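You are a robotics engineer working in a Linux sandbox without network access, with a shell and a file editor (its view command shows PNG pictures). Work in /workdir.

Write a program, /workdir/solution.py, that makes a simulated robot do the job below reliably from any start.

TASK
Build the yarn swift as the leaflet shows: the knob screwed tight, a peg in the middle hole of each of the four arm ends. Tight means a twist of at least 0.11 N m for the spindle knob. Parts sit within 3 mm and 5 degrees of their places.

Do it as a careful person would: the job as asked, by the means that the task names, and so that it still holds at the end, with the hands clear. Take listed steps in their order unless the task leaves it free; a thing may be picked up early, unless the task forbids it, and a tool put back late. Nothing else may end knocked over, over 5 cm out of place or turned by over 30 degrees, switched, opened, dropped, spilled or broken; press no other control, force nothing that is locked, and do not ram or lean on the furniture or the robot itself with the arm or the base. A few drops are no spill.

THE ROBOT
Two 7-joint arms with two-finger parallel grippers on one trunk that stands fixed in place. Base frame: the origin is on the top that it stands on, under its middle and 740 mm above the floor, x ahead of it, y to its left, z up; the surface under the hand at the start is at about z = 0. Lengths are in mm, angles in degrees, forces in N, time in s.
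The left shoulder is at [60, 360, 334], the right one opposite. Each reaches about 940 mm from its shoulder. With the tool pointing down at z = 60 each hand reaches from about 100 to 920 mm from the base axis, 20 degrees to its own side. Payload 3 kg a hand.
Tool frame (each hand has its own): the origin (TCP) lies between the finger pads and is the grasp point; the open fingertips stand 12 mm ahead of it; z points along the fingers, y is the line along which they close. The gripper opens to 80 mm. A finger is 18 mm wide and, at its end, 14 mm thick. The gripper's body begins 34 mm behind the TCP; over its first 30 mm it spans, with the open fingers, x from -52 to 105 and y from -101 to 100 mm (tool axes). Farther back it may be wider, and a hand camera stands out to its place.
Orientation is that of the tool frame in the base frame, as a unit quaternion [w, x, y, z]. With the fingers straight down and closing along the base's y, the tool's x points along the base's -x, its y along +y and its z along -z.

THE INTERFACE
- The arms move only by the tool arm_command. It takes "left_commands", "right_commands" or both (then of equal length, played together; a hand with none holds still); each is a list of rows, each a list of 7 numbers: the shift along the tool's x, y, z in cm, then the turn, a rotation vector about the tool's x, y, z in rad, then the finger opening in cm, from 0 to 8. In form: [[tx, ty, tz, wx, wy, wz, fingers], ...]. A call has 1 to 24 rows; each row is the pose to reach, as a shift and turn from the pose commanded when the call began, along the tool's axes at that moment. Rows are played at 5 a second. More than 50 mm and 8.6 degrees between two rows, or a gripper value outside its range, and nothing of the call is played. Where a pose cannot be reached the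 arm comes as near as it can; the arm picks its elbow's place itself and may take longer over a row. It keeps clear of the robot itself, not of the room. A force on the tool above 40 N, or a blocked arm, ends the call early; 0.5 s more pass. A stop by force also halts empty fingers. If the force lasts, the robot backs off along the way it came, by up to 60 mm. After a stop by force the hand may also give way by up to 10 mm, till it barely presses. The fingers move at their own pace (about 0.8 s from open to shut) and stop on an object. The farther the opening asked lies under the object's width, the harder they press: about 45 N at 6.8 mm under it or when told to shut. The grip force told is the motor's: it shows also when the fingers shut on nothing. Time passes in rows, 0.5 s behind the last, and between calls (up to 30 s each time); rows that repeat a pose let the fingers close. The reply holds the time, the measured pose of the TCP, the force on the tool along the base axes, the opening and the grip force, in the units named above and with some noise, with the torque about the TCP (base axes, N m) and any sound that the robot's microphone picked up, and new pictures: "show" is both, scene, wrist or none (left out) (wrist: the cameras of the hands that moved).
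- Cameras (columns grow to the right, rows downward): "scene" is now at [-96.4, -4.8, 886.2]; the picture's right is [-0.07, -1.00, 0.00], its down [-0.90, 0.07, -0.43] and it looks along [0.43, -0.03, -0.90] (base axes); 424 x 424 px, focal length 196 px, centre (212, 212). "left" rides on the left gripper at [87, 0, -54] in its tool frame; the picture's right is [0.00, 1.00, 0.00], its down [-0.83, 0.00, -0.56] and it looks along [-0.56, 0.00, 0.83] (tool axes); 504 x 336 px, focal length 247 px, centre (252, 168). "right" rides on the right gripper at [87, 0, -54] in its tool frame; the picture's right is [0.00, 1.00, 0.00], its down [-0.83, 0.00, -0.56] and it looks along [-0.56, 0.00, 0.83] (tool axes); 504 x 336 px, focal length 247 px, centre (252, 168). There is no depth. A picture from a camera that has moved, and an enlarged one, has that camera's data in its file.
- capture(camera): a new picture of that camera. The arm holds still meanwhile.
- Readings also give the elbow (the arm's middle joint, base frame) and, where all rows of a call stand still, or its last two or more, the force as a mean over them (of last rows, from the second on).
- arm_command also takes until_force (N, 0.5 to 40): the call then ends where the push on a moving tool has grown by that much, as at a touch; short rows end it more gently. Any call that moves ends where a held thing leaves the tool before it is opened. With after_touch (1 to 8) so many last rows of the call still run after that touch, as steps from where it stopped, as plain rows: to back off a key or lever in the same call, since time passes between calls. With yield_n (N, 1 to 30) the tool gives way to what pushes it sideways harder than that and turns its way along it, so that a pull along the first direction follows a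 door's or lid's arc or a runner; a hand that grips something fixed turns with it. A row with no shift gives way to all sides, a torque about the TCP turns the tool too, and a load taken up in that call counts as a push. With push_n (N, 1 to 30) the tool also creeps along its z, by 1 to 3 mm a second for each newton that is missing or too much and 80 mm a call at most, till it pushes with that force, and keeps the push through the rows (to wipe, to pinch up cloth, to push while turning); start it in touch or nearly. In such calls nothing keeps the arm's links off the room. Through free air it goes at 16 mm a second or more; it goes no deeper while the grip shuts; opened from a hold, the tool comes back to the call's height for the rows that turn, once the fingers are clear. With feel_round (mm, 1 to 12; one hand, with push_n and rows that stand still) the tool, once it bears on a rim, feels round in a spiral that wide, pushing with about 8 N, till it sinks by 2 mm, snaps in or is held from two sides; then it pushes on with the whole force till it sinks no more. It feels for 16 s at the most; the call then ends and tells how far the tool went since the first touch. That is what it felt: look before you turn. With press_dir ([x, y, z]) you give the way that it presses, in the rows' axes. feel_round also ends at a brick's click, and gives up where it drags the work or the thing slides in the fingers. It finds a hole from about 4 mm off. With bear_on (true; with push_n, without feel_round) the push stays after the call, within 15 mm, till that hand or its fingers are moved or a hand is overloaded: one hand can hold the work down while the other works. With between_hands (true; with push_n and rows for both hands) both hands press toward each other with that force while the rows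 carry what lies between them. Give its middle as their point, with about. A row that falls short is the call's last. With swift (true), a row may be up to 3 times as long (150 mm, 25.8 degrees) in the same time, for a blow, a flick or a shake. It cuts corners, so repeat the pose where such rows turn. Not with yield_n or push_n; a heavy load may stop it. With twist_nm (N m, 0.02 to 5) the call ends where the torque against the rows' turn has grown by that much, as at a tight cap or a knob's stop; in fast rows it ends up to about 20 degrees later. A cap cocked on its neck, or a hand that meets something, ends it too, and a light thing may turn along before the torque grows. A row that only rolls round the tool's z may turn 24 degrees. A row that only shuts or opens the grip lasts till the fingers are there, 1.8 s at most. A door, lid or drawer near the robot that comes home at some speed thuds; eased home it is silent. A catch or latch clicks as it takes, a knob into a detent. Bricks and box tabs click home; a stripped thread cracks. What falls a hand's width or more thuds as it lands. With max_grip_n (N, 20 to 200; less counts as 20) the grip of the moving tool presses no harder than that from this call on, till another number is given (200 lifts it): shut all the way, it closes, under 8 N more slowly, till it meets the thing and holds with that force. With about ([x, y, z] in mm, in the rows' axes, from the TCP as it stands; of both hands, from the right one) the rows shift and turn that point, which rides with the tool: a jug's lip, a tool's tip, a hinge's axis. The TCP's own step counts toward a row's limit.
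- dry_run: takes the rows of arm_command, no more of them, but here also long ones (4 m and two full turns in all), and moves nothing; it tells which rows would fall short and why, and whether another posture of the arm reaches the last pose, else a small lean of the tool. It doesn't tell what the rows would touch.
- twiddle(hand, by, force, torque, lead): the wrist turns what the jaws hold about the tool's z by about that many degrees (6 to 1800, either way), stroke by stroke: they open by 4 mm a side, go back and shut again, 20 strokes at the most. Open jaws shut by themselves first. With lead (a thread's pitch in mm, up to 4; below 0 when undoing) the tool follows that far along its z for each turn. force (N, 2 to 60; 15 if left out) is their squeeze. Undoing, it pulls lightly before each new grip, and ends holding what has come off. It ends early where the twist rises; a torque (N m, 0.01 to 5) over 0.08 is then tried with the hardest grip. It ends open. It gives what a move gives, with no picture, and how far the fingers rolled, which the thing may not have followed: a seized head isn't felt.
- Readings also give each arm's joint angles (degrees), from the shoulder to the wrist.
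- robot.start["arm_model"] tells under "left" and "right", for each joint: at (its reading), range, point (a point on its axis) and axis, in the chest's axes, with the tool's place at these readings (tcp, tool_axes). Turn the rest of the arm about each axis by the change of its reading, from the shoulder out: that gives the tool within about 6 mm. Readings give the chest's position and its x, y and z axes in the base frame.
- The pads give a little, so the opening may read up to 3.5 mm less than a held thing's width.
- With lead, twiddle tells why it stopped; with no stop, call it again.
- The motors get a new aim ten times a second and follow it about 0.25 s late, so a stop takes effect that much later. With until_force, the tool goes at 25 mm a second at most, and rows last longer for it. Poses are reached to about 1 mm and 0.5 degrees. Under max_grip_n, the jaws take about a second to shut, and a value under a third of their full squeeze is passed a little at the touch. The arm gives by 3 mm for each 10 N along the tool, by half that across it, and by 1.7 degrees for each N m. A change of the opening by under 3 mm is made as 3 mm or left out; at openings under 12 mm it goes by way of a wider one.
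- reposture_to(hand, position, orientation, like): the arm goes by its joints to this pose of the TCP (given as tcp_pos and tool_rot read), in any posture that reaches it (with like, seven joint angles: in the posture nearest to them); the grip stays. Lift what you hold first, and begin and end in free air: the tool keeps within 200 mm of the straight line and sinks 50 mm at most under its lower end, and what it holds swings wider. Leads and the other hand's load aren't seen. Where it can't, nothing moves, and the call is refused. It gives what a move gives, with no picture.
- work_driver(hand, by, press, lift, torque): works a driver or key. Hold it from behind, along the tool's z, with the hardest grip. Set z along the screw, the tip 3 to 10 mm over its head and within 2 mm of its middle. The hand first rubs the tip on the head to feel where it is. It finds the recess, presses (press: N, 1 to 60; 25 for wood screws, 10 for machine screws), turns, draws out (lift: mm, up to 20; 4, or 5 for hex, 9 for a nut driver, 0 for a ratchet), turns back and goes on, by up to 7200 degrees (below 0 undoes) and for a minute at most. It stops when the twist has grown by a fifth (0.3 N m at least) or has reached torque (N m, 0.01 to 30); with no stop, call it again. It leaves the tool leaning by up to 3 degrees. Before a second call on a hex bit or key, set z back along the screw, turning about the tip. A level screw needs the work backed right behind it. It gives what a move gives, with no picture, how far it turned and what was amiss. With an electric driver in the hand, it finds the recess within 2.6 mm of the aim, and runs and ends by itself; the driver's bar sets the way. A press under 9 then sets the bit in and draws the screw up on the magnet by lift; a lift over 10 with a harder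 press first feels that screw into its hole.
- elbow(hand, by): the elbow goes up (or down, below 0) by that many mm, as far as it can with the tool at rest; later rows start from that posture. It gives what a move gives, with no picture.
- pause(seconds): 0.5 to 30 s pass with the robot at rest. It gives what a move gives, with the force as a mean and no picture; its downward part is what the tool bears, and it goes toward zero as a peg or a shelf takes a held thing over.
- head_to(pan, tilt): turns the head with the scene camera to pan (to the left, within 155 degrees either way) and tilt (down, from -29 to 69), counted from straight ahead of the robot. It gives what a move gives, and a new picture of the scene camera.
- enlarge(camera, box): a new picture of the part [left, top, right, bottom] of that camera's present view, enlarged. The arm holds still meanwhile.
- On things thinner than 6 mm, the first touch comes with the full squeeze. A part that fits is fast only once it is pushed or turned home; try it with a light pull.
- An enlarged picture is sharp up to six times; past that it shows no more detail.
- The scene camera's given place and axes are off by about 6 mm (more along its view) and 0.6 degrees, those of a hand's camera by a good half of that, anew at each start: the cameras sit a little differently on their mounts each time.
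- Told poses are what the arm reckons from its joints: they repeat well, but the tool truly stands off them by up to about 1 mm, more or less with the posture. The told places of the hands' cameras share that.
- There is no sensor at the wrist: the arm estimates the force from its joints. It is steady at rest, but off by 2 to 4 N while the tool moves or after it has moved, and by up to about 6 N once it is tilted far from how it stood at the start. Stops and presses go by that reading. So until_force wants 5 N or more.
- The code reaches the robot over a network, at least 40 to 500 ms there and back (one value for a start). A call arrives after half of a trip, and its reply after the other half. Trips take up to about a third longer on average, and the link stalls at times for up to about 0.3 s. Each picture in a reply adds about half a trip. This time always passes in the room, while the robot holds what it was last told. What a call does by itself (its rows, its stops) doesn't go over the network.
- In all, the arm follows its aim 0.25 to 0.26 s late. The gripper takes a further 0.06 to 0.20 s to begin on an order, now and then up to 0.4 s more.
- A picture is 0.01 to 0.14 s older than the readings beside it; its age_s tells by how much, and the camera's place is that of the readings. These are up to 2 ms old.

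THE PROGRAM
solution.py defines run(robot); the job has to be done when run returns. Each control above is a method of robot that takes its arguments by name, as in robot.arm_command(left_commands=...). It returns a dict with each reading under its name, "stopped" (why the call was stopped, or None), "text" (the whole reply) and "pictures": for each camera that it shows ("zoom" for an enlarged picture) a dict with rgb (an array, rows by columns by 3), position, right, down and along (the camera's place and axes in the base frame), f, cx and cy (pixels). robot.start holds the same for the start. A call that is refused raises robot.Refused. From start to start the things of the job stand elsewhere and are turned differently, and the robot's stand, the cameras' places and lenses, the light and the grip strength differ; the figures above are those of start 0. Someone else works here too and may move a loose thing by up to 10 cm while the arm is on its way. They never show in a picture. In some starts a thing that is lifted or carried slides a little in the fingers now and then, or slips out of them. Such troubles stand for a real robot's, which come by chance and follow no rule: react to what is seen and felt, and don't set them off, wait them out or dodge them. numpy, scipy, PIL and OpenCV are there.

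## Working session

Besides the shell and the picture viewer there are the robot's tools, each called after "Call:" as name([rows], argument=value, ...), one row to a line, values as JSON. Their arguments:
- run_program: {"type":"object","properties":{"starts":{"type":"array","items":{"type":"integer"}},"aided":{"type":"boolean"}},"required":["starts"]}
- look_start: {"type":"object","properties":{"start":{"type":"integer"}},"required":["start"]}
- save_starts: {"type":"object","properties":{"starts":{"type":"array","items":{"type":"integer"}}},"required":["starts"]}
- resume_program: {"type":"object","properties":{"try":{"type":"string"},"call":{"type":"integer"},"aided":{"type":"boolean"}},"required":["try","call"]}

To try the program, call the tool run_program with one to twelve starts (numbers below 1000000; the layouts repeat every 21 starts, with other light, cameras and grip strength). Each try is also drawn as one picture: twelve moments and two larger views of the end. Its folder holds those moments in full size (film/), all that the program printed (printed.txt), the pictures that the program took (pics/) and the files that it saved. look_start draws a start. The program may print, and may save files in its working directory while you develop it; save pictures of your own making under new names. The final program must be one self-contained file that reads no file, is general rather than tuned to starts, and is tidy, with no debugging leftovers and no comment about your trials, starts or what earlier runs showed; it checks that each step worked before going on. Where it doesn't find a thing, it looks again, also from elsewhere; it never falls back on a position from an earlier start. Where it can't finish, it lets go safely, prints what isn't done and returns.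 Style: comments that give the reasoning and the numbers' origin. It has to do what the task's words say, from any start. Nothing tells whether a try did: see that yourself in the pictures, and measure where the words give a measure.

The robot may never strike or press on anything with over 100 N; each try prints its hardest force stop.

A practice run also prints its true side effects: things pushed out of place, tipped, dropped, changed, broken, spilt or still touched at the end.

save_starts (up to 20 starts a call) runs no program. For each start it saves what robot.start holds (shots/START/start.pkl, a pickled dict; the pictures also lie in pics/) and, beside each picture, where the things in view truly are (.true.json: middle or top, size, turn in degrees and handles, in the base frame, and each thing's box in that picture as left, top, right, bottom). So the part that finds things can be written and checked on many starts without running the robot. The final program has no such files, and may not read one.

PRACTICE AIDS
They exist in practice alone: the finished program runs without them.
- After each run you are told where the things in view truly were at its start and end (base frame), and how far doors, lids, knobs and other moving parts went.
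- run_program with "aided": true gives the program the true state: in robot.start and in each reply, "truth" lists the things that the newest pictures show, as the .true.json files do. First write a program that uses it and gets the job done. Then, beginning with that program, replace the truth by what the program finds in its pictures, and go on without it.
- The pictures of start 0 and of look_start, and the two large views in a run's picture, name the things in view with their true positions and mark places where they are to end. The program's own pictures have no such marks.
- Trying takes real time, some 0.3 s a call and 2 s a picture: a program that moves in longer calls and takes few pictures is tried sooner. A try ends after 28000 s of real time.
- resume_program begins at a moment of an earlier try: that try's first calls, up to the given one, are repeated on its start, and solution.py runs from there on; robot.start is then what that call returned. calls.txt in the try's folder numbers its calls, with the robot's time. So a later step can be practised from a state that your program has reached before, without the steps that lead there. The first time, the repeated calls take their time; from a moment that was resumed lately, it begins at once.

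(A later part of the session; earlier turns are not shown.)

```bash
cd /workdir; cat src/d_hand.py src/e_plan.py src/f_work.py
```

```text
# ---------------------------------------------------------------------------------------------
# The hands
# ---------------------------------------------------------------------------------------------

class Hand:
    """One arm. Rows count from the commanded pose, which no reading gives, so it is kept here."""

    def __init__(self, robot, side):
        self.robot, self.side = robot, side
        self.outward = 1 if side == "left" else -1
        self.shoulder = np.add(robot.start["chest position"], robot.start["arm_model"][side]["point"][0])
        self.correction = np.eye(4)          # of the camera's told place
        self.parked, self.tangled, self.held = False, False, None
        self.note(robot.start)
        self.aim, self.opening = self.pose, 80

    def note(self, reply):
        w, x, y, z = reply[self.side + "_tool_rot"]
        self.pose = pose_of(reply[self.side + "_tcp_pos"], Rotation.from_quat([x, y, z, w]).as_matrix())
        self.force = np.array(reply[self.side + "_contact_force"])
        self.torque = np.array(reply[self.side + "_torque"])
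        self.width = reply[self.side + "_grip_width"]
        self.reply = reply

    def rows(self, poses):
        moves = [inverse(self.aim) @ pose for pose in poses]
        rows = [[*move[:3, 3] / 10, *Rotation.from_matrix(move[:3, :3]).as_rotvec(), self.opening / 10]
                for move in moves]
        return {self.side + "_commands": np.array(rows).tolist()}

    def play(self, poses, **options):
        """Run through poses. False if a touch that the options ask for ends it early."""
        self.parked = False
        for start in range(0, len(poses), 20):      # 20 rows turn by less than half a turn
            some = poses[start:start + 20]
            self.note(self.robot.arm_command(**self.rows(some), **options))
            stopped = self.reply["stopped"]
            self.aim = self.pose if stopped else some[-1]
            if self.held is not None and self.width < 0.6 * GRIPS[self.held.shape].width:
                thing, self.held = self.held, None
                thing.forget()
                raise Trouble(f"the {thing.shape.name} slipped out of the fingers")
            if stopped and not options.keys() & {"until_force", "twist_nm"}:
                raise Trouble(f"the {self.side} arm was stopped: {stopped}")
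            if stopped:
                return False
        return True

    def easiest_yaw(self, position):
        """The yaw at which the last joint is in the middle of its range of -209 to 119 degrees."""
        return heading(position - self.shoulder) - 45 * self.outward

    def coordinates(self, pose):
        """Position, yaw, pitch and roll, with the yaw counted the way the wrist has to turn."""
        yaw, pitch, roll = tool_angles(pose)
        easiest = self.easiest_yaw(pose[:3, 3])
        return np.array([*pose[:3, 3], easiest + wrap(yaw - easiest), pitch, roll])

    def wrist(self, pose):
        """Where the wrist's joint is and which way the forearm points, with the elbow up. By the
        arm model, that joint is 207 mm behind the TCP and 88 mm off its axis, the upper arm and
        the forearm are 326 and 393 mm long, and the forearm's axis is 12 degrees off its line."""
        axis, behind = pose[:3, 2], carry(pose, -207 * Z)
        forearm = unit(behind - self.shoulder - 320 * Z)
        for _ in range(3):
            wrist = behind - 88 * unit(forearm - axis * (forearm @ axis))
            reach = wrist - self.shoulder
            length = np.linalg.norm(reach)
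            bend = np.degrees(np.arccos(np.clip((length ** 2 + 393 ** 2 - 326 ** 2) / (786 * length), -1, 1)))
            forearm = turn(unit(np.cross(Z, reach)), bend + 12) @ unit(reach)
        return wrist, forearm

    def is_cramped(self, wrist):
        """The elbow folds no further than to bring the wrist within 213 mm of the shoulder. A wrist
        that is lower than the shoulder has to be able to rise past it."""
        reach = wrist - self.shoulder
        return np.linalg.norm([*reach[:2], max(reach[2], 0)]) < 222

    def strain(self, pose):
        """A cost for how near a pose is to the limits of the arm; endless beyond them."""
        if pose[2, 2] > -0.5:
            return np.inf
        wrist, forearm = self.wrist(pose)
        hinge = np.cross(forearm, pose[:3, 2])
        roll = angle_between(hinge, np.cross(Z, wrist - self.shoulder))      # joints 5, 6 and 7
        bend = angle_between(forearm, pose[:3, 2])
        twist = abs(wrap(heading(hinge @ pose[:3, :3]) - 90 + 45 * self.outward))
        stretch = np.linalg.norm(wrist - self.shoulder)
        if twist > 150 or roll > 130 or bend < 10 or stretch > 712 or self.is_cramped(wrist):
            return np.inf
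        return (3 * (twist / 125) ** 4 + (roll / 50) ** 2 + 3 * (max(0, 60 - bend) / 35) ** 4
                + 3 * ((stretch - 460) / 220) ** 4)

    def forearm(self, pose):
        """Points on the wrist and the forearm, some 70 mm thick each way."""
        wrist, forearm = self.wrist(pose)
        ball = 70 * unit(grid(*[(-1, -0.4, 0.4, 1)] * 3))
        return np.vstack([wrist - back * forearm + ball for back in (0, 60, 120)])

    def raise_elbow(self):
        """The elbow wanders off sideways over many moves, and the wrist then works near its limits."""
        side = unit(np.cross(Z, self.wrist(self.pose)[0] - self.shoulder))
        if abs(side @ (self.reply[self.side + "_elbow"] - self.shoulder)) > 110:
            self.note(self.robot.elbow(hand=self.side, by=200))

    def path(self, start, goal, mm=40.0, degrees=8.0):
        a, b = self.coordinates(start), self.coordinates(goal)
        yaw, pitch, roll = np.abs(b - a)[3:]
        count = int(max(apart(start, goal) / mm, np.hypot(yaw + roll, pitch) / degrees)) + 1
        return [pose_of(c[:3], tool_rotation(*c[3:])) for c in np.linspace(a, b, count + 1)[1:]]

    def move(self, goal, mm=40.0, degrees=8.0, **options):
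        return self.play(self.path(self.aim, goal, mm, degrees), **options)

    def roll(self, angle, rows, **options):
        turns = np.linspace(0, angle, rows + 1)[1:]
        return self.play([self.aim @ pose_of(rotation=turn(Z, part)) for part in turns], **options)

    def glide(self, goal, mm=40.0, degrees=8.0):
        """A move through free air, after which a plain miss shows that the aim was not as kept."""
        self.move(goal, mm, degrees)
        miss = Rotation.from_matrix(self.aim[:3, :3].T @ self.pose[:3, :3]).magnitude()
        self.tangled = apart(self.aim, self.pose) > 15 or np.degrees(miss) > 10
        if apart(self.aim, self.pose) > 1.2 or np.degrees(miss) > 0.4:
            self.aim = self.pose
        if self.tangled:
            raise Trouble(f"the {self.side} arm has run into its limits")

    def untangle(self):
        """Rise into free air and go by the joints back to a posture like the first one."""
        self.tangled = False
        self.move(pose_of([*self.aim[:2, 3], 400], self.aim[:3, :3]))
        self.note(self.robot.reposture_to(hand=self.side, position=[500, 300 * self.outward, 400],
                                          orientation=[0, 0, 1, 0],
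                                          like=list(self.robot.start[self.side + "_joint angles"])))
        self.aim = self.pose

    def settle(self, goal, mm=20.0):
        """Go to a pose in free air as exactly as the joints' friction allows."""
        self.glide(goal, mm)
        for _ in range(4):
            miss = goal[:3, 3] - self.pose[:3, 3]
            if np.linalg.norm(miss * [1, 1, 0.4]) < 0.45:
                return
            self.aim = shifted(self.aim, 0.7 * (self.pose[:3, 3] - self.aim[:3, 3]))
            self.glide(goal)
        if apart(goal, self.pose) > 2:
            raise Trouble(f"the {self.side} hand does not get to its place")

    def reaches(self, poses):
        """Whether the arm can go through some poses, one after the other."""
        legs = itertools.pairwise([self.aim] + poses)
        rows = [pose for start, goal in legs for pose in self.path(start, goal, 1000, 90)]
        return "every row is in reach" in self.robot.dry_run(**self.rows(rows[:24]))["text"]

    def open(self, opening):
        self.opening, self.held = opening, None
        self.play([self.aim] * 2)

    def reach_down(self, tool):
        """Bring the open fingers down the last 40 mm, gently enough to stop at a touch."""
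        self.settle(shifted(tool, 40 * Z))
        if not self.move(tool, until_force=8) and self.pose[2, 3] > tool[2, 3] + 2.5:
            raise Trouble("the fingers met something on their way down")

    def shut_on(self, shape):
        self.opening = 0
        self.play([self.aim] * 2)
        # The pads give, so the opening may read 3.5 mm under the width.
        if not -4.5 < self.width - GRIPS[shape].width < 2:
            raise Trouble(f"the fingers did not shut on the {shape.name}")

    def look(self):
        self.play([self.aim], show="wrist")
        return Picture(self.reply["pictures"][self.side], self.correction, self.pose, self.width)

    def zoom(self, picture, point, radius):
        """An enlargement of the picture just taken, round a point."""
        corners = point + radius * grid((-1.5, 1.5), (-1, 1), [0]) @ picture.camera[:3, :3].T
        reply = self.robot.enlarge(camera=self.side, box=picture.box_around(corners))
        return Picture(reply["pictures"]["zoom"], self.correction, self.pose, self.width)

    def points(self):
        """Points on the hand and on what it holds, in the tool frame."""
        if self.held is None:
            return hand_points(self.opening)
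        load = carry(self.held.local, self.held.shape.skin[:, :3])
        return np.vstack([hand_points(round(self.width)), load])


def viewpoint(point, yaw, pitch, distance):
    """The tool pose at which the hand camera looks at a point from a distance."""
    rotation = tool_rotation(yaw, pitch)
    return pose_of(point - rotation @ (LENS + distance * turn(Y, -CAMERA_LEAN) @ Z), rotation)


# ---------------------------------------------------------------------------------------------
# Choosing grips
# ---------------------------------------------------------------------------------------------

# How a thing is gripped: its width between the pads, the heights over its middle between which
# they may touch it, the angle between yaws that suit it, the best pitch, and the distances of the
# grip from its hole (the best first). Leaning the hand by about 34 degrees takes the palm out of
# the spindle's way and puts the camera straight over the hole.
Grip = collections.namedtuple("Grip", "width band yaw_step pitch offsets")
GRIPS = {
    FOOT: Grip(34, (-4.0, 11), 180, 36, (35, 55, 80)),
    ARM: Grip(28, (-6.0, 9), 180, 34, (32, 55, 80)),
    SPACER: Grip(32, (5.0, 20), 15, 34, (0,)),
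    WASHER: Grip(38, (-2.8, 4), 15, 32, (0, 4, -4)),
    KNOB: Grip(33, (-6.0, 7.5), 36, 0, (0, 4, -4)),
    PEG: Grip(15, (14.5, 34), 15, 0, (0,)),
}
Plan = collections.namedtuple("Plan", "cost hand grip opening place")


def grips_on(thing, room):
    """The ways in which the fingers fit round a thing: cost, tool pose in the thing's frame, opening."""
    grip = GRIPS[thing.shape]
    pitches = [pitch for pitch in grip.pitch + span(96, 8) if abs(pitch) <= 50]
    ways = itertools.product((UPRIGHT, FLIPPED), range(0, 360, grip.yaw_step), pitches, grip.offsets)
    for up, yaw, pitch, offset in ways:
        # The pad's lowest corner is 12 mm ahead of the TCP and 9 mm beside it.
        height = grip.band[0] + 12 * np.cos(np.radians(pitch)) + 9 * abs(np.sin(np.radians(pitch)))
        frame = thing.pose @ pose_of(rotation=up @ turn(Z, yaw))
        tool = frame @ pose_of((offset, 0, height), tool_rotation(0, pitch))
        if tool[2, 2] > -0.5:
            continue
        # A thing that lies on its side or leans has to be taken higher up.
        higher = max(0.0, -room.over_floor(carry(tool, hand_points(grip.width + 12))))
        tool = shifted(tool, higher * Z)
        # The pads have to cover 4 mm of the line along which they meet the thing.
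        line = np.outer(np.arange(*grip.band, 0.5), Z) + X * offset * (thing.shape in (FOOT, ARM))
        x, _, z = carry(inverse(tool) @ frame, line).T
        if higher > 10 or np.sum((np.abs(x) < 9) & (z < 12)) < 8:
            continue
        for spare, doubt in ((12, 0), (6, 4)):
            cost = room.crowding(carry(tool, hand_points(grip.width + spare)))
            if cost < np.inf:
                cost += doubt + abs(pitch - grip.pitch) / 11 + 3 * (pitch < 0) + higher / 2
                cost += 4 * (offset != grip.offsets[0]) + 4 * (offset > 60)
                yield cost, inverse(thing.pose) @ tool, grip.width + spare
                break


def alike(shape, pose):
    """All poses, for a round thing every 30 degrees, in which a thing sits as it does in this one."""
    flips = (UPRIGHT, FLIPPED) if shape in (SPACER, WASHER) else (UPRIGHT,)
    yaws = range(0, 360, 180 if shape in (FOOT, ARM) else 30)
    return [pose @ pose_of(rotation=turn(Z, yaw) @ flip) for yaw in yaws for flip in flips]


def best_place(hand, room, grip, opening, goals, drop):
    """The cheapest way to bring a gripped thing to one of its goals, as cost and tool pose. The
    hand may stay up to drop mm short of it, where the thing slides the rest of the way."""
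    best = (np.inf, None)
    for goal in goals:
        tool = goal @ grip
        cost = hand.strain(tool)
        if cost < best[0]:
            points = carry(tool, hand_points(opening))
            short = max(0.0, room.lift(points, 3))
            if short <= drop:
                cost += max(0, short - 3) / 3 + room.crowding(points + Z * (short + 3)) / 4
                best = min(best, (cost, tool), key=first)
    return best


def plans(hands, room, thing, goals, drop):
    """Ways to take a thing to one of its goals, the best first."""
    picks = [(cost + hand.strain(tool) + room.crowding(hand.forearm(tool)) + hand.parked, hand, grip, opening)
             for cost, grip, opening in grips_on(thing, room)
             for hand, tool in itertools.product(hands, [thing.pose @ grip])]
    found = []
    for cost, hand, grip, opening in sorted(picks, key=first):
        if cost == np.inf or sum(plan.cost < cost + 2 for plan in found) >= 6:
            break
        more, place = best_place(hand, room, grip, opening, goals, drop)
        if place is not None:
            found.append(Plan(cost + more, hand, grip, opening, place))
    return sorted(found, key=first)


def free_spots(bench, thing, rest, planned):
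    """Poses on the board in which a thing lies well clear of the others and of what is planned."""
    rotation, height, _ = rest
    room = Room(bench, bench.besides(thing) + planned)
    gaps, spots = room.gaps(), bench.places(10)
    spots = spots[bench.on_board(spots, 22)] + Z * height
    along = heading(bench.board[:3, 0])
    found = []
    for yaw in (along, along + 90) if thing.shape in (FOOT, ARM) or rotation is SIDEWAYS else (0,):
        outline = thing.shape.skin[::len(thing.shape.skin) // 80, :3] @ (turn(Z, yaw) @ rotation).T
        points = spots[:, None] + outline
        gap = gaps[room.cells(points)].min(axis=1)
        borne = bench.on_board(points.reshape(-1, 3)).reshape(len(spots), -1).mean(axis=1)
        scores = np.minimum(gap, 60) + 60 * borne - 0.03 * np.linalg.norm(spots - thing.position, axis=1)
        found += [(scores[i], pose_of(spots[i], turn(Z, yaw) @ rotation))
                  for i in np.flatnonzero((gap > 12) & (borne > 0.75))]
    return spaced_out(found, 60, 3)


# ---------------------------------------------------------------------------------------------
# Looking, fetching and putting down
# ---------------------------------------------------------------------------------------------

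class NoWay(Trouble):
    """No grip takes a thing from where it lies to where it is wanted."""


class Worker:
    """The two hands at the bench. One works at a time while the other waits at its side."""

    def __init__(self, robot):
        self.robot, self.bench = robot, Bench()
        self.hands = [Hand(robot, "right"), Hand(robot, "left")]
        self.head_correction = np.eye(4)
        self.swift_height = 100      # over the middle of its foot
        self.missed_at = []      # where a thing was not to be seen as the hand came down on it

    def room(self, *without):
        return Room(self.bench, [thing for thing in self.bench.things if thing not in without])

    def travel(self, hand, goal, opening=None):
        """Straight up as far as the way needs, across, and straight down. The way clears all that
        the swift's arms can sweep, wherever they are thought to stand."""
        room = self.room(hand.held)
        room.cover(self.bench.base.position + self.swift_height * Z, 200)
        points = hand.points() if opening is None else np.vstack([hand.points(), hand_points(opening)])
        way = [hand.aim] + hand.path(hand.aim, goal, 15, 4)
        lifts = [headroom(room, np.vstack([carry(pose, points), hand.forearm(pose)])) for pose in way]
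        level = max(pose[2, 3] + lift for pose, lift in zip(way, lifts)) if max(lifts) > 0 else 0
        while level < 400 and any(hand.is_cramped(hand.wrist(raised(pose, level))[0]) for pose in way):
            level = max(level, 160) + 40      # near the shoulder, the way leads over it
        mm, degrees = (40, 8) if hand.held is None else (28, 6)
        if level > hand.aim[2, 3]:
            hand.glide(raised(hand.aim, level), mm / 2)
        if opening is not None:
            hand.opening = opening
        hand.raise_elbow()
        hand.glide(raised(goal, level), mm, degrees)
        if level > goal[2, 3]:
            hand.glide(goal, mm / 2)

    def park(self, hand):
        """Out at its own side, an arm is clear of the other one and of the head's view."""
        if not hand.parked:
            self.travel(hand, pose_of((480, 400 * hand.outward, 300), tool_rotation(-45 * hand.outward)), 80)
            hand.glide(pose_of((420, 620 * hand.outward, 330), tool_rotation(0)))
            hand.parked = True

    def use(self, hand):
        for other in self.hands:
            if other is not hand:
                self.park(other)
        return hand

    def hand_for(self, point):
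        """The hand that is at work if the point is near the middle, else the one on that side."""
        return max(self.hands, key=lambda hand: hand.outward * point[1] + 300 * (not hand.parked))

    def look_from(self, hand, pose):
        self.travel(hand, cleared(self.room(), pose), 80)
        return hand.look()

    def views(self, hand, point, pitches, distance, yaws=range(0, 360, 30)):
        """Pictures of a point at several pitches, from the side where the hand has most ease.
        Near its shoulder it may have to keep farther off, or to lean outward for a slanting view."""
        room, ways = self.room(), []
        for yaw, farther, outward in itertools.product(yaws, (0, 80), (False, True)):
            poses = [viewpoint(point, yaw, 58 if outward and pitch < 20 else pitch, distance + farther)
                     for pitch in pitches]
            cost = sum(hand.strain(cleared(room, pose)) + apart(cleared(room, pose), pose) / 10 for pose in poses)
            ways.append((cost + farther / 10 + 8 * outward, poses))
        cost, poses = min(ways, key=first)
        if cost == np.inf:
            raise NoWay("there is no place to look from")
        return [self.look_from(hand, pose) for pose in poses]

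    def survey(self):
        """Look the bench over from the head, in three enlargements."""
        bench = self.bench
        for hand in self.hands:
            self.park(hand)
        whole = Picture(self.robot.head_to(pan=0, tilt=57)["pictures"]["scene"])
        boxes = [whole.box_around(grid((230, 730), (y - 235, y + 235), [0])) for y in (-410, 0, 410)]
        tiles = [self.robot.enlarge(camera="scene", box=box)["pictures"]["zoom"] for box in boxes]
        picture = Picture(stitched(tiles), self.head_correction)
        if bench.board is None:
            bench.find_board(picture)
        bench.note_clutter(picture)
        bench.take_stock(picture, height=4)
        return picture

    def calibrate(self, overview):
        """Find how each hand camera truly sits, by views of the spindle's foot from all round,
        and then move the head's findings to agree with the hands'."""
        bench, base = self.bench, self.bench.base
        rough = base.position
        for hand in self.hands:
            self.use(hand)
            pictures, poses, guess = [], [], base.pose
            for yaw, pitch, distance in ((0, 34, 230), (0, 0, 270), (90, 0, 270), (90, 34, 320),
                                         (180, 34, 230), (180, 0, 270), (90, 20, 230)):
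                pictures.append(self.look_from(hand, viewpoint(guess[:3, 3], -hand.outward * yaw, pitch, distance)))
                pose = home_in(pictures[-1:], BASE, guess, 12 if poses else 30, 2.5, height=5)
                poses.append(refine(pictures[-1:], BASE, pose, deviations(10, 3)))
                guess = poses[0]
            alone = np.array([support([picture], BASE, own) for picture, own in zip(pictures, poses)])
            hand.correction, pose = calibrate(pictures, BASE, poses)
            together = np.array([support([picture], BASE, pose) for picture in pictures])
            if np.median(together) < FOUND or np.any(together < 0.75 * alone):
                base.lost = True
                raise Trouble("the views of the spindle's foot do not agree")
            if hand is self.hands[0]:
                error = (pose[:3, 3] - rough) * [1, 1, 0]
                self.head_correction[:3, 3] += overview.told[:3, :3].T @ error
                bench.board = shifted(bench.board, error)
                bench.clutter += error
                for thing in bench.besides():
                    thing.put(shifted(thing.pose, error))
            base.put(pose_of([*pose[:2, 3], BOARD_TOP + 11], turn(Z, heading(pose[:3, 0]))))
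            bench.refit_board(pictures, 4.0, 0.6)
            bench.refresh(pictures[3:4])

    def find_lost(self):
        """First the head looks for what is lost, then the hands look where the head cannot."""
        def missing():
            return [thing for thing in self.bench.lost() if thing.shape not in FIXTURES]

        if missing():
            self.survey()
        for spot in grid((-100, -330, -560, 100, 330, 560), (590, 360), [0])[:, [1, 0, 2]]:
            if not missing():
                return
            hand = self.use(self.hand_for(spot))
            for picture in self.views(hand, spot, (34, 0), 330):
                self.bench.refresh([picture])

    def examine(self, thing):
        """Two close views of a loose thing, one from above and one aslant, which shows a lean."""
        hand = self.use(self.hand_for(thing.position))
        if thing.shape in (FOOT, ARM):      # across the picture's width, a bar is seen whole
            yaws = heading(thing.pose[:3, 0]) + np.array([-90, 90, -60, 60, -120, 120])
            pictures = self.views(hand, thing.position, (5, 34), 270, yaws)
        else:
            pictures = self.views(hand, thing.position, (0, 34), 200)
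        if not self.bench.refresh(pictures, thing):
            raise Trouble(f"the {thing.shape.name} is not where it was")

    def confirm(self, hand, thing, tolerance):
        """Look again on the way down: someone may have moved the thing. Colours don't tell much in
        the hand's shadow, so edges decide. If a thing is found again at the very place where it
        was missed before, it is only hard to see there."""
        picture, others = hand.look(), self.bench.besides(thing)
        pose = refine([picture], *thing, SLIDING, others, reaches=(10, 6, 4, 3))
        if support([picture], thing.shape, pose, others) > 0.55 and apart(pose, thing.pose) < tolerance:
            thing.put(pose)
        elif all(apart(thing.pose, place) > 3 for place in self.missed_at):
            self.missed_at.append(thing.pose)
            thing.lost = True
            raise Trouble(f"the {thing.shape.name} has moved")

    def plan(self, thing, goals, drop):
        for plan in plans(self.hands, self.room(thing), thing, goals, drop)[:12]:
            pick = thing.pose @ plan.grip
            over, onto = (raised(pose, 260) for pose in (pick, plan.place))
            if self.use(plan.hand).reaches([over, pick, over, onto, plan.place]):
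                return plan
        raise NoWay(f"there is no way to take the {thing.shape.name} as it lies")

    def grasp(self, thing, plan):
        hand = self.use(plan.hand)
        self.travel(hand, shifted(thing.pose @ plan.grip, 45 * Z), plan.opening)
        self.confirm(hand, thing, 4)
        hand.reach_down(thing.pose @ plan.grip)
        self.confirm(hand, thing, 2.5)
        hand.shut_on(thing.shape)
        hand.held = thing
        thing.put(thing.pose, hand)
        return hand

    def fit_in_hand(self, hand, picture):
        """How the thing sits in the fingers now. It can slide along the pads and turn between them."""
        thing, axes = hand.held, hand.pose[:3, :3]
        shape, pose = thing
        spread = deviations((3, 0.7, 3), (1, 5, 1))
        fit = refine([picture], shape, pose, spread, axes=axes, reaches=(8, 5, 3, 3))
        if support([picture], shape, fit) < 0.8:
            spots = pose[:3, 3] + grid(span(14, 2), [0], span(14, 2)) @ axes.T
            rotations = [turn(axes[:, 1], angle) @ pose[:3, :3] for angle in span(24, 3)]
            slid = best_fit([picture], shape, rotations, spots, 1.2, spread, axes=axes)
            fit = likeliest([picture], shape, [fit, slid])
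        if support([picture], shape, fit) > 0.5:
            thing.put(fit, hand)
        elif shape is not KNOB:      # black between black pads, it is taken to sit as it was gripped
            raise Trouble(f"the {shape.name} cannot be made out in the fingers")

    def release(self, hand, opening):
        thing = hand.held
        thing.put(thing.pose)
        hand.open(opening)

    def spots_for(self, thing, planned):
        """Goals for putting a thing down, by the ways that it can lie, the present one first for
        a bar. A peg cannot stand on its tenon."""
        rests = RESTS[thing.shape][thing.shape is PEG:]
        if thing.shape in (FOOT, ARM):
            rests = sorted(rests, key=lambda rest: angle_between(rest[0][2], thing.pose[2, :3]))
        for rest in rests:
            yield [pose for spot in free_spots(self.bench, thing, rest, planned)
                   for pose in alike(thing.shape, spot)]

    def put_down(self, hand, planned):
        """Lay what the hand holds on a free part of the board."""
        thing, opening = hand.held, GRIPS[hand.held.shape].width + 12
        for goals in self.spots_for(thing, planned):
            _, tool = best_place(hand, self.room(thing), inverse(thing.local), opening, goals, 3)
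            if tool is not None:
                self.travel(hand, shifted(tool, 20 * Z))
                hand.move(shifted(tool, -3 * Z), mm=3, until_force=6)
                self.release(hand, opening)
                return
        raise NoWay(f"there is no room to put the {thing.shape.name} down")

    def put_aside(self, thing, planned):
        self.examine(thing)
        for goals in self.spots_for(thing, planned):
            with contextlib.suppress(NoWay):
                plan = self.plan(thing, goals, 3)
                break
        else:
            raise NoWay(f"there is no way to put the {thing.shape.name} aside")
        hand = self.grasp(thing, plan)
        self.travel(hand, shifted(hand.aim, 40 * Z))
        self.fit_in_hand(hand, hand.look())
        self.put_down(hand, planned)


def headroom(room, points):
    """By how much points have to rise to travel safely: 20 mm from things, 30 mm over the ground."""
    return max(0, room.lift(points, 20), 30 - room.over_floor(points))


def cleared(room, pose):
    return shifted(pose, Z * headroom(room, carry(pose, hand_points(80))))


def raised(pose, level):
    return shifted(pose, Z * max(0, level - pose[2, 3]))
```

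```bash
cd /workdir; cat hook.py rp.py gr.py ed.py t22.py; ls runs; ls runs/028*
```

```text
# ---- development hook (not part of the final program) ----
import pickle as _pk, time as _tm, traceback as _tb
np.set_printoptions(precision=1, suppress=True, linewidth=200)
_LOG = []; _N = [0]; _OUT = []
def _p(*a):
    _OUT.append(f"[{_N[0]}] " + " ".join(str(x) for x in a))
_print = print
def print(*a):
    _p(*a)
    if str(a[0]).startswith(("Once", "Stop", "Not", "The", "Done")): _print(f"[{_N[0]}]", *a)
def _d(p): return f"{p[:3,3]} yaw {heading(p[:3,0]):.1f} tilt {angle_between(p[:3,2],Z):.1f}"
class _Rec:
    def __init__(s, robot): s._r = robot; s.start = robot.start; s.Refused = robot.Refused; s._keep("start", {}, robot.start)
    def _keep(s, name, k, r):
        r = dict(r); r["pictures"] = {c: {a: b for a, b in p.items() if a != "rgb"} for c, p in (r.get("pictures") or {}).items()}
        _LOG.append((name, k, r))
    def __getattr__(s, name):
        def call(**k):
            r = getattr(s._r, name)(**k); _N[0] += 1; s._keep(name, k, r); return r
        return call
def _wrap(cls, name, after=None, before=None):
    f = getattr(cls, name)
    def g(self, *a, **k):
        b = before(self, *a, **k) if before else None
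        r = f(self, *a, **k)
        if after: after(self, r, b, *a, **k)
        return r
    setattr(cls, name, g)
_wrap(Worker, "survey", lambda s, r, b: _p("survey lost:", [t.shape.name for t in s.bench.lost()]))
_wrap(Worker, "calibrate", lambda s, r, b, *a: _p("cal", [h.correction[:3, 3] for h in s.hands], _d(s.bench.base.pose), "head", s.head_correction[:3, 3], "lost", [t.shape.name for t in s.bench.lost()]))
_wrap(Worker, "examine", lambda s, r, b, t: _p("examine", t.shape.name, _d(t.pose), "moved", t.position - b[:3, 3], "lost", [t.shape.name for t in s.bench.lost()]), lambda s, t: t.pose)
_wrap(Worker, "confirm", lambda s, r, b, h, t, tol: _p("  confirm", t.position - b[:3, 3]), lambda s, h, t, tol: t.pose)
_wrap(Worker, "plan", lambda s, r, b, t, *a, **k: _p(f"  plan {r.hand.side} cost {r.cost:.1f} open {r.opening} pick", r.hand.coordinates(t.pose @ r.grip), "place", r.hand.coordinates(r.place)))
_wrap(Worker, "grasp", lambda s, r, b, t, pl: _p("  grasped", r.width, r.reply[r.side + "_joint angles"]))
def _inhand(s, r, b, h, pic):
    d = inverse(h.held.local) @ b
    _p("  in hand", h.held.local[:3, 3] - b[:3, 3], np.degrees(cv2.Rodrigues(h.held.local[:3, :3] @ b[:3, :3].T)[0].ravel()), f"s {support([pic], *h.held):.2f}")
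_wrap(Worker, "fit_in_hand", _inhand, lambda s, h, pic: h.held.local)
_wrap(Worker, "put_down", lambda s, r, b, h, pl: _p("  put down", b.shape.name, _d(b.pose)), lambda s, h, pl: h.held)
_wrap(Builder, "locate_swift", lambda s, r, b, pic: _p("  swift", _d(s.bench.base.pose), f"q {quality([pic], *s.bench.base, s.bench.besides(s.bench.base)):.2f} wheel {heading(s.wheel.local[:3,0]):.1f}"))
_wrap(Builder, "take_aim", lambda s, r, b, h, seat, pl: _p("  aim", (r @ h.held.local)[:3, 3] - seat.position))
def _ins(s, r, b, h, tool, entry, end):
    zs = [l[2][h.side + "_tcp_pos"][2] - tool[2, 3] for l in _LOG[b + 1:] if l[0] == "arm_command"]
    ups = [f"{a:.0f}" for a, c in zip(zs[3:], zs[4:]) if c > a + 1]
    _p(f"  inserted entry {entry:.0f} end {end:.1f} at {zs[-1]:.1f} off", (h.pose[:3, 3] - tool[:3, 3])[:2], "caught", ups, h.reply[h.side + "_joint angles"])
_wrap(Builder, "insert", _ins, lambda s, *a: _N[0])
def _sits(s, r, b, seat, pic):
    o = s.bench.besides(seat.part); pose = refine([pic], *seat.part, deviations((0.7, 0.7, 3), 2), o, reaches=(6, 4, 3, 2))
    _p("  sits", seat.shape.name, r, pose[:3, 3] - seat.position, f"tilt {angle_between(pose[:3,2], seat.part.pose[:3,2]):.1f} q {quality([pic], seat.shape, pose, o):.2f}")
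_wrap(Builder, "sits", _sits)
_wrap(Builder, "seek", lambda s, r, b, pics, seat, part: _p("  seek", seat.shape.name, None if r is None else (r[:3, 3] - seat.position, _d(r))))
_wrap(Builder, "swing", lambda s, r, b, bar, a: _p(f"  swung {bar.shape.name} {a:.1f}"))
def _hf(s, r, b, h, zero):
    _p(f"  holds {r} at {s.screwed:.0f}", [round(l[2][h.side + "_torque"][2] - float(zero), 2) for l in _LOG[b + 1:] if len(l[1].get(h.side + "_commands", [])) == 2])
_wrap(Builder, "holds_fast", _hf, lambda s, *a: _N[0])
_run = run
def run(robot):
    t = _tm.process_time()
    try: _run(_Rec(robot))
    except Exception: _print(_tb.format_exc()[-900:]); _p(_tb.format_exc())
    finally:
        _print(f"calls {_N[0]} cpu {_tm.process_time() - t:.0f}")
        if not globals().get("_REPLAY"):
            _pk.dump(_LOG, open("log.pkl", "wb")); open("trace.txt", "w").write("\n".join(_OUT) + "\n")
"""Replay a recorded run offline: from rp import *; R=Run('runs/019_start0'); R.pic(n) ..."""
import pickle,sys,os,time,json
import numpy as np
from PIL import Image
def source(path=None):
    return open(path).read() if path else ''.join(open('/workdir/src/'+f).read() for f in sorted(os.listdir('/workdir/src')) if f.endswith('.py'))
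class Halt(BaseException): pass
class Run:
    def __init__(s,d):
        s.d=d if d.startswith('/') else '/workdir/runs/'+d; s.log=pickle.load(open(s.d+'/log.pkl','rb'))
        fs=sorted((f for f in os.listdir(s.d+'/pics') if f.endswith('.png') and not f.startswith('000_')),key=lambda f:int(f.split('_')[0]))
        s.file=dict(zip(s.pics(1),fs)); s.file.update({(0,c):f'000_{c}.png' for c in ('scene','left','right')})
    def reply(s,n):
        r=dict(s.log[n][2]); r['pictures']={c:dict(p,rgb=np.array(Image.open(s.d+'/pics/'+s.file[n,c]).convert('RGB'))) for c,p in r['pictures'].items()}
        return r
    def pics(s,a=0,b=None): return [(n,c) for n,l in list(enumerate(s.log))[a:b] for c in l[2]['pictures']]
    def state(s,stop,current=False):
        """run the run's own program up to call `stop`; returns (namespace, builder)"""
        ns={'_REPLAY':True}; src=source() if current else open(s.d+'/solution.py').read().split('# ---- development hook')[0]
        open('/tmp/rsrc.py','w').write(src); exec(compile(src,'/tmp/rsrc.py','exec'),ns); ns['print']=lambda *a:None
        run=s
        class Rb:
            n=0; start=run.reply(0); Refused=RuntimeError
            def __getattr__(r,name):
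                def call(**k):
                    Rb.n+=1
                    if Rb.n>stop: raise Halt()
                    assert run.log[Rb.n][0]==name,(Rb.n,name,run.log[Rb.n][0])
                    return run.reply(Rb.n)
                return call
        b=ns['Builder'](Rb())
        try: b.build()
        except Halt: pass
        return ns,b
"""grab(run, calls, fn): replay with the run's own source and keep the arguments of the last fn call at each of the calls; cached states"""
from dv import *
import rp
from rp import Run
def replay(run,stop,patch=None):
    R=Run(run); ns={'_REPLAY':True}; src=open(R.d+'/solution.py').read().split('# ---- development hook')[0]
    exec(compile(src,'/tmp/rsrc.py','exec'),ns); ns['print']=lambda *a:None
    class Rb:
        n=0; start=R.reply(0); Refused=RuntimeError
        def __getattr__(r,name):
            def call(**k):
                if patch: patch(Rb.n,ns,b)
                Rb.n+=1
                if Rb.n>stop: raise rp.Halt()
                assert R.log[Rb.n][0]==name
                return R.reply(Rb.n)
            return call
    b=ns['Builder'](Rb())
    try: b.build()
    except (rp.Halt,ns["Trouble"]): pass
    return R,ns,b
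def snapshots(run):
    """state of the bench after every call, as plain data"""
    f=f'/workdir/runs/{run}/snap.pkl'
    if os.path.exists(f): return pickle.load(open(f,'rb'))
    S={}
    def patch(n,ns,b):
        S[n]=dict(things=[(t.pose,t.lost,t.carrier is not None) for t in b.bench.things],board=b.bench.board,clutter=b.bench.clutter,
                  corr={h.side:h.correction for h in b.hands},held={h.side:b.bench.things.index(h.held) for h in b.hands if h.held})
    replay(run,len(Run(run).log)-1,patch); pickle.dump(S,open(f,'wb')); return S
def bench_at(S,n):
    b=Bench(); s=S[n]; b.board=pose_of((515,min((-70,-20,30),key=lambda y:abs(y-s['things'][1][0][1,3])),5.5),turn(Z,90)); b.clutter=s['clutter']
    for t,(p,l,c) in zip(b.things,s['things']): t.put(p); t.lost=l
    return b
def pic_at(R,S,n):
    r=R.reply(n); c=list(r['pictures'])[0]; m=n
    while R.log[m][0]!='arm_command': m-=1
    rr=R.log[m][2]; h=list(rr['pictures'])[0]; q=rr[h+'_tool_rot']
    return Picture(r['pictures'][c],S[n]['corr'][h],pose_of(rr[h+'_tcp_pos'],Rotation.from_quat([q[1],q[2],q[3],q[0]]).as_matrix()),rr[h+'_grip_width'])
def crop(p,items,point,half=125,sc=2,others=(),label=''):
    im=draw(p,items,sc,others); u=(p.project(point)[0]*sc).astype(int); H=half*sc//2*1
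    im=cv2.copyMakeBorder(im,2*H,2*H,2*H,2*H,cv2.BORDER_CONSTANT); u=np.clip(u,0,[im.shape[1]-4*H,im.shape[0]-4*H])
    im=im[u[1]+H:u[1]+3*H,u[0]+H:u[0]+3*H].copy(); cv2.putText(im,str(label),(3,14),0,.5,(255,255,0)); return im
if __name__=='__main__':
    for r in sys.argv[1:]: snapshots(r)
def sub(f,a,b):
    f='/workdir/'+f; s=open(f).read(); assert s.count(a)==1,(f,a[:60],s.count(a)); open(f,'w').write(s.replace(a,b))
def between(f,a,b,new):
    f='/workdir/'+f; s=open(f).read(); assert s.count(a)==1,(f,a,s.count(a)); i=s.index(a); j=s.index(b,i) if b else len(s); open(f,'w').write(s[:i]+new+s[j:])
from dv import *
from rp import Run
R=Run(sys.argv[1])
for n in range(int(sys.argv[2]),int(sys.argv[3])):
    name,k,r=R.log[n]
    h='left' if 'left_commands' in k or k.get('hand')=='left' else 'right'
    if name in('arm_command','elbow'):
        q=r[h+'_tool_rot']; P=pose_of(r[h+'_tcp_pos'],Rotation.from_quat([q[1],q[2],q[3],q[0]]).as_matrix())
        print(n,h[0],len(k.get(h+'_commands',[])),np.round(P[:3,3]),np.round(tool_angles(P)),'F',r[h+'_contact_force'],'w',r[h+'_grip_width'],r['stopped'] or '',list(r['pictures']), 'SOUND' if 'sound' in r['text'].lower() else '')
    else: print(n,name,list(r['pictures']))
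002_start0
003_start0
004_start0
004_start9
005_start0
006_start0
007_start0
008_start0
008_start5
009_start0
010_start0
011_start0
012_start0
013_start0
014_start0
015_start0
016_start1
016_start2
016_start3
016_start4
016_start5
016_start6
016_start7
016_start8
018_start1
018_start23
018_start26
018_start27
018_start49
018_start8
019_start0
020_start0
021_start0
022_start0
023_start0
024_start0
025_start0
025_start2
026_start0
026_start2
027_start1
027_start3
027_start4
027_start5
027_start6
027_start7
027_start8
027_start9
028_start1
028_start23
028_start25
028_start26
028_start28
028_start3
028_start6
028_start8
runs/028_start1:
calls.txt
film.png
log.pkl
printed.txt
snap.pkl
solution.py
trace.txt

runs/028_start23:
calls.txt
film.png
log.pkl
printed.txt
snap.pkl
solution.py
trace.txt

runs/028_start25:
calls.txt
film.png
log.pkl
printed.txt
snap.pkl
solution.py
trace.txt

runs/028_start26:
calls.txt
film.png
log.pkl
printed.txt
snap.pkl
solution.py
trace.txt

runs/028_start28:
calls.txt
film.png
log.pkl
printed.txt
snap.pkl
solution.py
trace.txt

runs/028_start3:
calls.txt
film.png
log.pkl
printed.txt
snap.pkl
solution.py
trace.txt

runs/028_start6:
calls.txt
film.png
log.pkl
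printed.txt
snap.pkl
solution.py
trace.txt

runs/028_start8:
calls.txt
film.png
log.pkl
printed.txt
snap.pkl
solution.py
trace.txt
```

```bash
cd /workdir; cat dv.py; for s in 1 28; do echo == $s; grep -n "holds\|Once\|The knob\|Stopped" runs/028_start$s/trace.txt | tail -25; done; echo; tail -42 runs/028_start1/trace.txt | cut -c1-150
```

```text
import pickle,sys,time,os
import numpy as np
src=''.join(open('/workdir/src/'+f).read() for f in sorted(os.listdir('/workdir/src')) if f.endswith('.py'))
open('/tmp/allsrc.py','w').write(src)
exec(compile(src,'/tmp/allsrc.py','exec'))
from PIL import Image
np.set_printoptions(precision=2,suppress=True,linewidth=200)
def load(s): return pickle.load(open(f'/workdir/runs/018_start{s}/data.pkl','rb'))
def toolpose(d):
    q=d['rot']; return pose_of(d['tcp'],Rotation.from_quat([q[1],q[2],q[3],q[0]]).as_matrix())
def handpic(d,corr=np.eye(4)): return Picture(d['pic'],corr,toolpose(d),d['g'])
def draw(p,items,sc=2,others=()):
    im=cv2.resize(np.clip(p.rgb,0,255).astype(np.uint8),None,fx=sc,fy=sc,interpolation=cv2.INTER_CUBIC)
    for k,(shape,pose) in enumerate(items):
        pts,n,b,_,_=p.outline(shape,pose,others); m=p.shows(pts); pts,b=pts[m],b[m]
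        for u,bb in zip(p.project(pts)[0],b):
            cv2.circle(im,tuple(int(round(v)) for v in ((u+.5)*sc-.5)*16),12,(0,255,0) if bb else (255,0,255),-1,cv2.LINE_AA,4)
    return im
def sheet(ims,cols,out='/tmp/a.png'):
    h=max(i.shape[0] for i in ims); w=max(i.shape[1] for i in ims)
    M=np.zeros((h*((len(ims)+cols-1)//cols),w*cols,3),np.uint8)
    for k,i in enumerate(ims): M[k//cols*h:k//cols*h+i.shape[0],k%cols*w:k%cols*w+i.shape[1]]=i
    Image.fromarray(M).save(out)
def desc(p): return f"{p[:3,3]} yaw {heading(p[:3,0]):.2f} tilt {angle_between(p[:3,2],Z):.2f}"
Y0={1:-70,8:30,26:-20,27:-20,49:-20,23:-20}
SH={'cross foot':FOOT,'swift arm':ARM,'nylon washer':WASHER,'swift spacer':SPACER,'spindle knob':KNOB,'yarn peg':PEG,'swift foot with spindle':BASE,'grey project board':BOARD}
def tpose(t):
    c=np.array(t['centre'],float); S=SH[t['name']]
    if S is BASE: c[2]=22
    if S is BOARD: c[2]=5.5
    if S is PEG: c[2]=65.5
    if S is KNOB: c[2]-=0.5
    up=(t['tilt']>90)
    return pose_of(c,turn(Z,t['yaw'])@turn(X,180 if up else 0))
import json
def truths(s):
    L=json.load(open(f'/workdir/shots/{s%21}/pics/000_scene.true.json'))['things']
    return [(SH[t['name']],tpose(t)) for t in L if t['name'] in SH]
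def stitched(D,cast=(0,0)):
    ts=[d['pic'] for d in D if d['lab']=='tile']; f=min(t['f'] for t in ts)
    lo=np.min([-np.array([t['cx'],t['cy']])*f/t['f'] for t in ts],0); hi=np.max([(424-np.array([t['cx'],t['cy']]))*f/t['f'] for t in ts],0)
    size=tuple(int(v) for v in hi-lo); im=np.zeros((size[1],size[0],3),np.uint8)
    for t in ts:
        k=f/t['f']; o=-lo-k*np.array([t['cx'],t['cy']])+.5*k-.5
        cv2.warpAffine(t['rgb'],np.array([[k,0,o[0]],[0,k,o[1]]]),size,im,cv2.INTER_LINEAR,cv2.BORDER_TRANSPARENT)
    return Picture(dict(ts[0],rgb=im,f=f,cx=-lo[0],cy=-lo[1]))
def filepic(path,corr=np.eye(4)):
    j=json.load(open(path+'.json')); j['rgb']=np.array(Image.open(path+'.png').convert('RGB')); return Picture(j,corr)
== 1
111:[546]   holds False at 2087 [0.23, 0.19, 0.36, 0.31, 0.38, 0.29]
120:[567]   holds False at 2166 [-0.07, 0.21, 0.26, 0.22, 0.4, 0.46]
129:[588]   holds False at 2182 [0.25, 0.52, 0.41, 0.43, 0.47, 0.39]
135:[605] Once more: the swift is not where it was.
136:[609] Once more: the swift is not where it was.
137:[611] Once more: the swift is not where it was.
138:[613] Once more: the swift is not where it was.
139:[615] Once more: the swift is not where it was.
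140:[617] Once more: the swift is not where it was.
141:[619] Once more: the swift is not where it was.
142:[621] Once more: the swift is not where it was.
143:[621] Stopped: a step has failed eight times.
== 28
104:[501]   holds False at 2089 [0.25, 0.25, 0.41, 0.28, 0.41, 0.43]
112:[522] Once more: the swift is not where it was.
113:[526] Once more: the swift is not where it was.
114:[528] Once more: the swift is not where it was.
115:[530] Once more: the swift is not where it was.
116:[532] Once more: the swift is not where it was.
117:[534] Once more: the swift is not where it was.
118:[536] Once more: the swift is not where it was.
119:[538] Once more: the swift is not where it was.
120:[538] Stopped: a step has failed eight times.

[521]   swift [515.3 -69.8  22. ] yaw 90.7 tilt 0.0 q 0.90 wheel 45.5
[528]   swift [515.3 -69.8  22. ] yaw 90.7 tilt 0.0 q 0.74 wheel 45.7
[534]   swift [515.3 -69.8  22. ] yaw 90.7 tilt 0.0 q 0.13 wheel 46.3
[536]   swift [515.3 -69.8  22. ] yaw 90.7 tilt 0.0 q 0.03 wheel 46.2
[538]   swift [515.3 -69.8  22. ] yaw 90.7 tilt 0.0 q 0.09 wheel 46.1
[540]   swift [515.3 -69.8  22. ] yaw 90.7 tilt 0.0 q 0.10 wheel 45.9
[542]   swift [515.3 -69.8  22. ] yaw 90.7 tilt 0.0 q 0.56 wheel 45.8
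[544]   swift [515.3 -69.8  22. ] yaw 90.7 tilt 0.0 q 0.92 wheel 45.6
[546]   swift [515.3 -69.8  22. ] yaw 90.7 tilt 0.0 q 0.57 wheel 45.0
[546]   holds False at 2087 [0.23, 0.19, 0.36, 0.31, 0.38, 0.29]
[549]   swift [515.3 -69.8  22. ] yaw 90.7 tilt 0.0 q 0.32 wheel 44.7
[555]   swift [515.3 -69.8  22. ] yaw 90.7 tilt 0.0 q 0.91 wheel 44.7
[557]   swift [515.3 -69.8  22. ] yaw 90.7 tilt 0.0 q 0.88 wheel 44.6
[559]   swift [515.3 -69.8  22. ] yaw 90.7 tilt 0.0 q 0.87 wheel 44.6
[561]   swift [515.3 -69.8  22. ] yaw 90.7 tilt 0.0 q 0.25 wheel 44.2
[563]   swift [515.3 -69.8  22. ] yaw 90.7 tilt 0.0 q 0.18 wheel 43.7
[565]   swift [515.3 -69.8  22. ] yaw 90.7 tilt 0.0 q 0.26 wheel 42.2
[567]   swift [515.3 -69.8  22. ] yaw 90.7 tilt 0.0 q 0.22 wheel 40.3
[567]   holds False at 2166 [-0.07, 0.21, 0.26, 0.22, 0.4, 0.46]
[570]   swift [515.3 -69.8  22. ] yaw 90.7 tilt 0.0 q 0.23 wheel 39.1
[576]   swift [515.3 -69.8  22. ] yaw 90.7 tilt 0.0 q 0.09 wheel 34.4
[578]   swift [515.3 -69.8  22. ] yaw 90.7 tilt 0.0 q 0.09 wheel 33.9
[580]   swift [515.3 -69.8  22. ] yaw 90.7 tilt 0.0 q 0.10 wheel 33.1
[582]   swift [515.3 -69.8  22. ] yaw 90.7 tilt 0.0 q 0.05 wheel 31.7
[584]   swift [515.3 -69.8  22. ] yaw 90.7 tilt 0.0 q 0.12 wheel 29.5
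[586]   swift [515.3 -69.8  22. ] yaw 90.7 tilt 0.0 q 0.11 wheel 27.3
[588]   swift [515.3 -69.8  22. ] yaw 90.7 tilt 0.0 q 0.13 wheel 25.1
[588]   holds False at 2182 [0.25, 0.52, 0.41, 0.43, 0.47, 0.39]
[591]   swift [515.3 -69.8  22. ] yaw 90.7 tilt 0.0 q 0.19 wheel 23.3
[597]   swift [515.3 -69.8  22. ] yaw 90.7 tilt 0.0 q 0.01 wheel 20.3
[599]   swift [515.3 -69.8  22. ] yaw 90.7 tilt 0.0 q 0.03 wheel 19.3
[601]   swift [515.3 -69.8  22. ] yaw 90.7 tilt 0.0 q 0.02 wheel 17.6
[603]   swift [515.3 -69.8  22. ] yaw 90.7 tilt 0.0 q 0.02 wheel 14.8
[605] Once more: the swift is not where it was.
[609] Once more: the swift is not where it was.
[611] Once more: the swift is not where it was.
[613] Once more: the swift is not where it was.
[615] Once more: the swift is not where it was.
[617] Once more: the swift is not where it was.
[619] Once more: the swift is not where it was.
[621] Once more: the swift is not where it was.
[621] Stopped: a step has failed eight times.
```

```bash
cd /workdir; for s in 3 6 8 23 25 26; do echo == $s; grep  "holds\|Once\|Stopped" runs/028_start$s/trace.txt | cut -c1-120 | head -20; done; tail -12 runs/028_start25/trace.txt | cut -c1-150
```

```text
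== 3
[211] Once more: the washer slipped out of the fingers.
[381] Once more: the washer slipped out of the fingers.
[587]   holds False at 2015 [0.1, -0.07]
[608]   holds False at 2087 [-0.04, 0.15, 0.22, 0.22, 0.22, 0.11]
[619] The knob holds against 0.35 N m.
[619]   holds True at 2173 [0.35]
[643] Once more: the peg has moved.
[814] Once more: the peg does not go on.
[814] Once more: there is no room to put the peg down.
[814] Once more: there is no room to put the peg down.
[814] Once more: there is no room to put the peg down.
[814] Once more: there is no room to put the peg down.
[814] Once more: there is no room to put the peg down.
[814] Once more: there is no room to put the peg down.
[814] Once more: there is no room to put the peg down.
[814] Stopped: a step has failed eight times.
== 6
[433] Once more: the swift is not where it was.
[551]   holds False at 2085 [0.19, 0.07, 0.19, 0.25, 0.17, 0.27]
[566] The knob holds against 0.28 N m.
[566]   holds True at 2152 [0.34, 0.27, 0.25]
[591] Once more: the peg has moved.
== 8
[406]   holds False at 144 [-0.1, 0.07]
[433]   holds False at 469 [-0.05, -0.08]
[475]   holds False at 1127 [0.07, -0.14]
[538]   holds False at 2028 [0.1, 0.07, -0.03, -0.05]
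[551]   holds False at 2042 [-0.05, 0.03]
[564]   holds False at 2056 [-0.08, 0.15]
[577] Once more: the swift is not where it was.
[609] The knob holds against 0.19 N m.
[609]   holds True at 2117 [0.25, 0.09, -0.01, 0.02, 0.14, 0.4]
== 23
[522]   holds False at 2015 [0.16, 0.12, -0.01, -0.05, 0.0]
[543]   holds False at 2061 [0.13, 0.15, 0.11, 0.05, 0.04, 0.03]
[560] Once more: the swift is not where it was.
[580] The knob holds against 0.29 N m.
[580]   holds True at 2118 [0.29]
[604] Once more: the peg has moved.
== 25
[506]   holds False at 2088 [0.4, 0.51, 0.44, 0.39, 0.33, 0.35]
[523] The knob holds against 0.38 N m.
[523]   holds True at 2168 [0.26, 0.27, 0.42, 0.46]
[526] Once more: the swift is not where it was.
[558] Once more: the peg has moved.
== 26
[187] Once more: the washer has moved.
[515]   holds False at 2015 [-0.03, -0.05]
[544]   holds False at 2105 [0.12, 0.17, 0.07, 0.32, 0.31, 0.4]
[555] The knob holds against 0.26 N m.
[555]   holds True at 2183 [0.26]
[580] Once more: the peg has moved.
[706]   aim [-0.1  0.6  0. ]
[714]   inserted entry 16 end 0.0 at 0.1 off [ 0.3 -0.4] caught [] [-8.4, 8.4, 44.9, 136.6, -11.7, 53.7, -4.2]
[718]   swift [519.2 -14.   22. ] yaw 83.9 tilt 0.0 q 0.85 wheel 46.4
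[718]   sits peg True [ 0.2  0.1 -0.5] tilt 1.2 q 0.79
[720]   swift [519.2 -14.   22. ] yaw 83.9 tilt 0.0 q 0.83 wheel 46.4
[720]   sits peg True [ 0.1 -0.1 -0.3] tilt 1.1 q 0.79
[722]   swift [519.2 -14.   22. ] yaw 83.9 tilt 0.0 q 0.74 wheel 46.2
[722]   sits peg True [ 0.  -0.6 -1.3] tilt 1.5 q 0.74
[724]   swift [519.2 -14.   22. ] yaw 83.9 tilt 0.0 q 0.91 wheel 46.4
[724]   sits peg True [-0.2 -0.5 -0.1] tilt 1.1 q 0.77
[726]   swift [519.3 -14.6  22. ] yaw 84.1 tilt 0.0 q 0.78 wheel 46.0
[726]   sits peg True [ 0.1 -0.  -1.7] tilt 1.2 q 0.77
```

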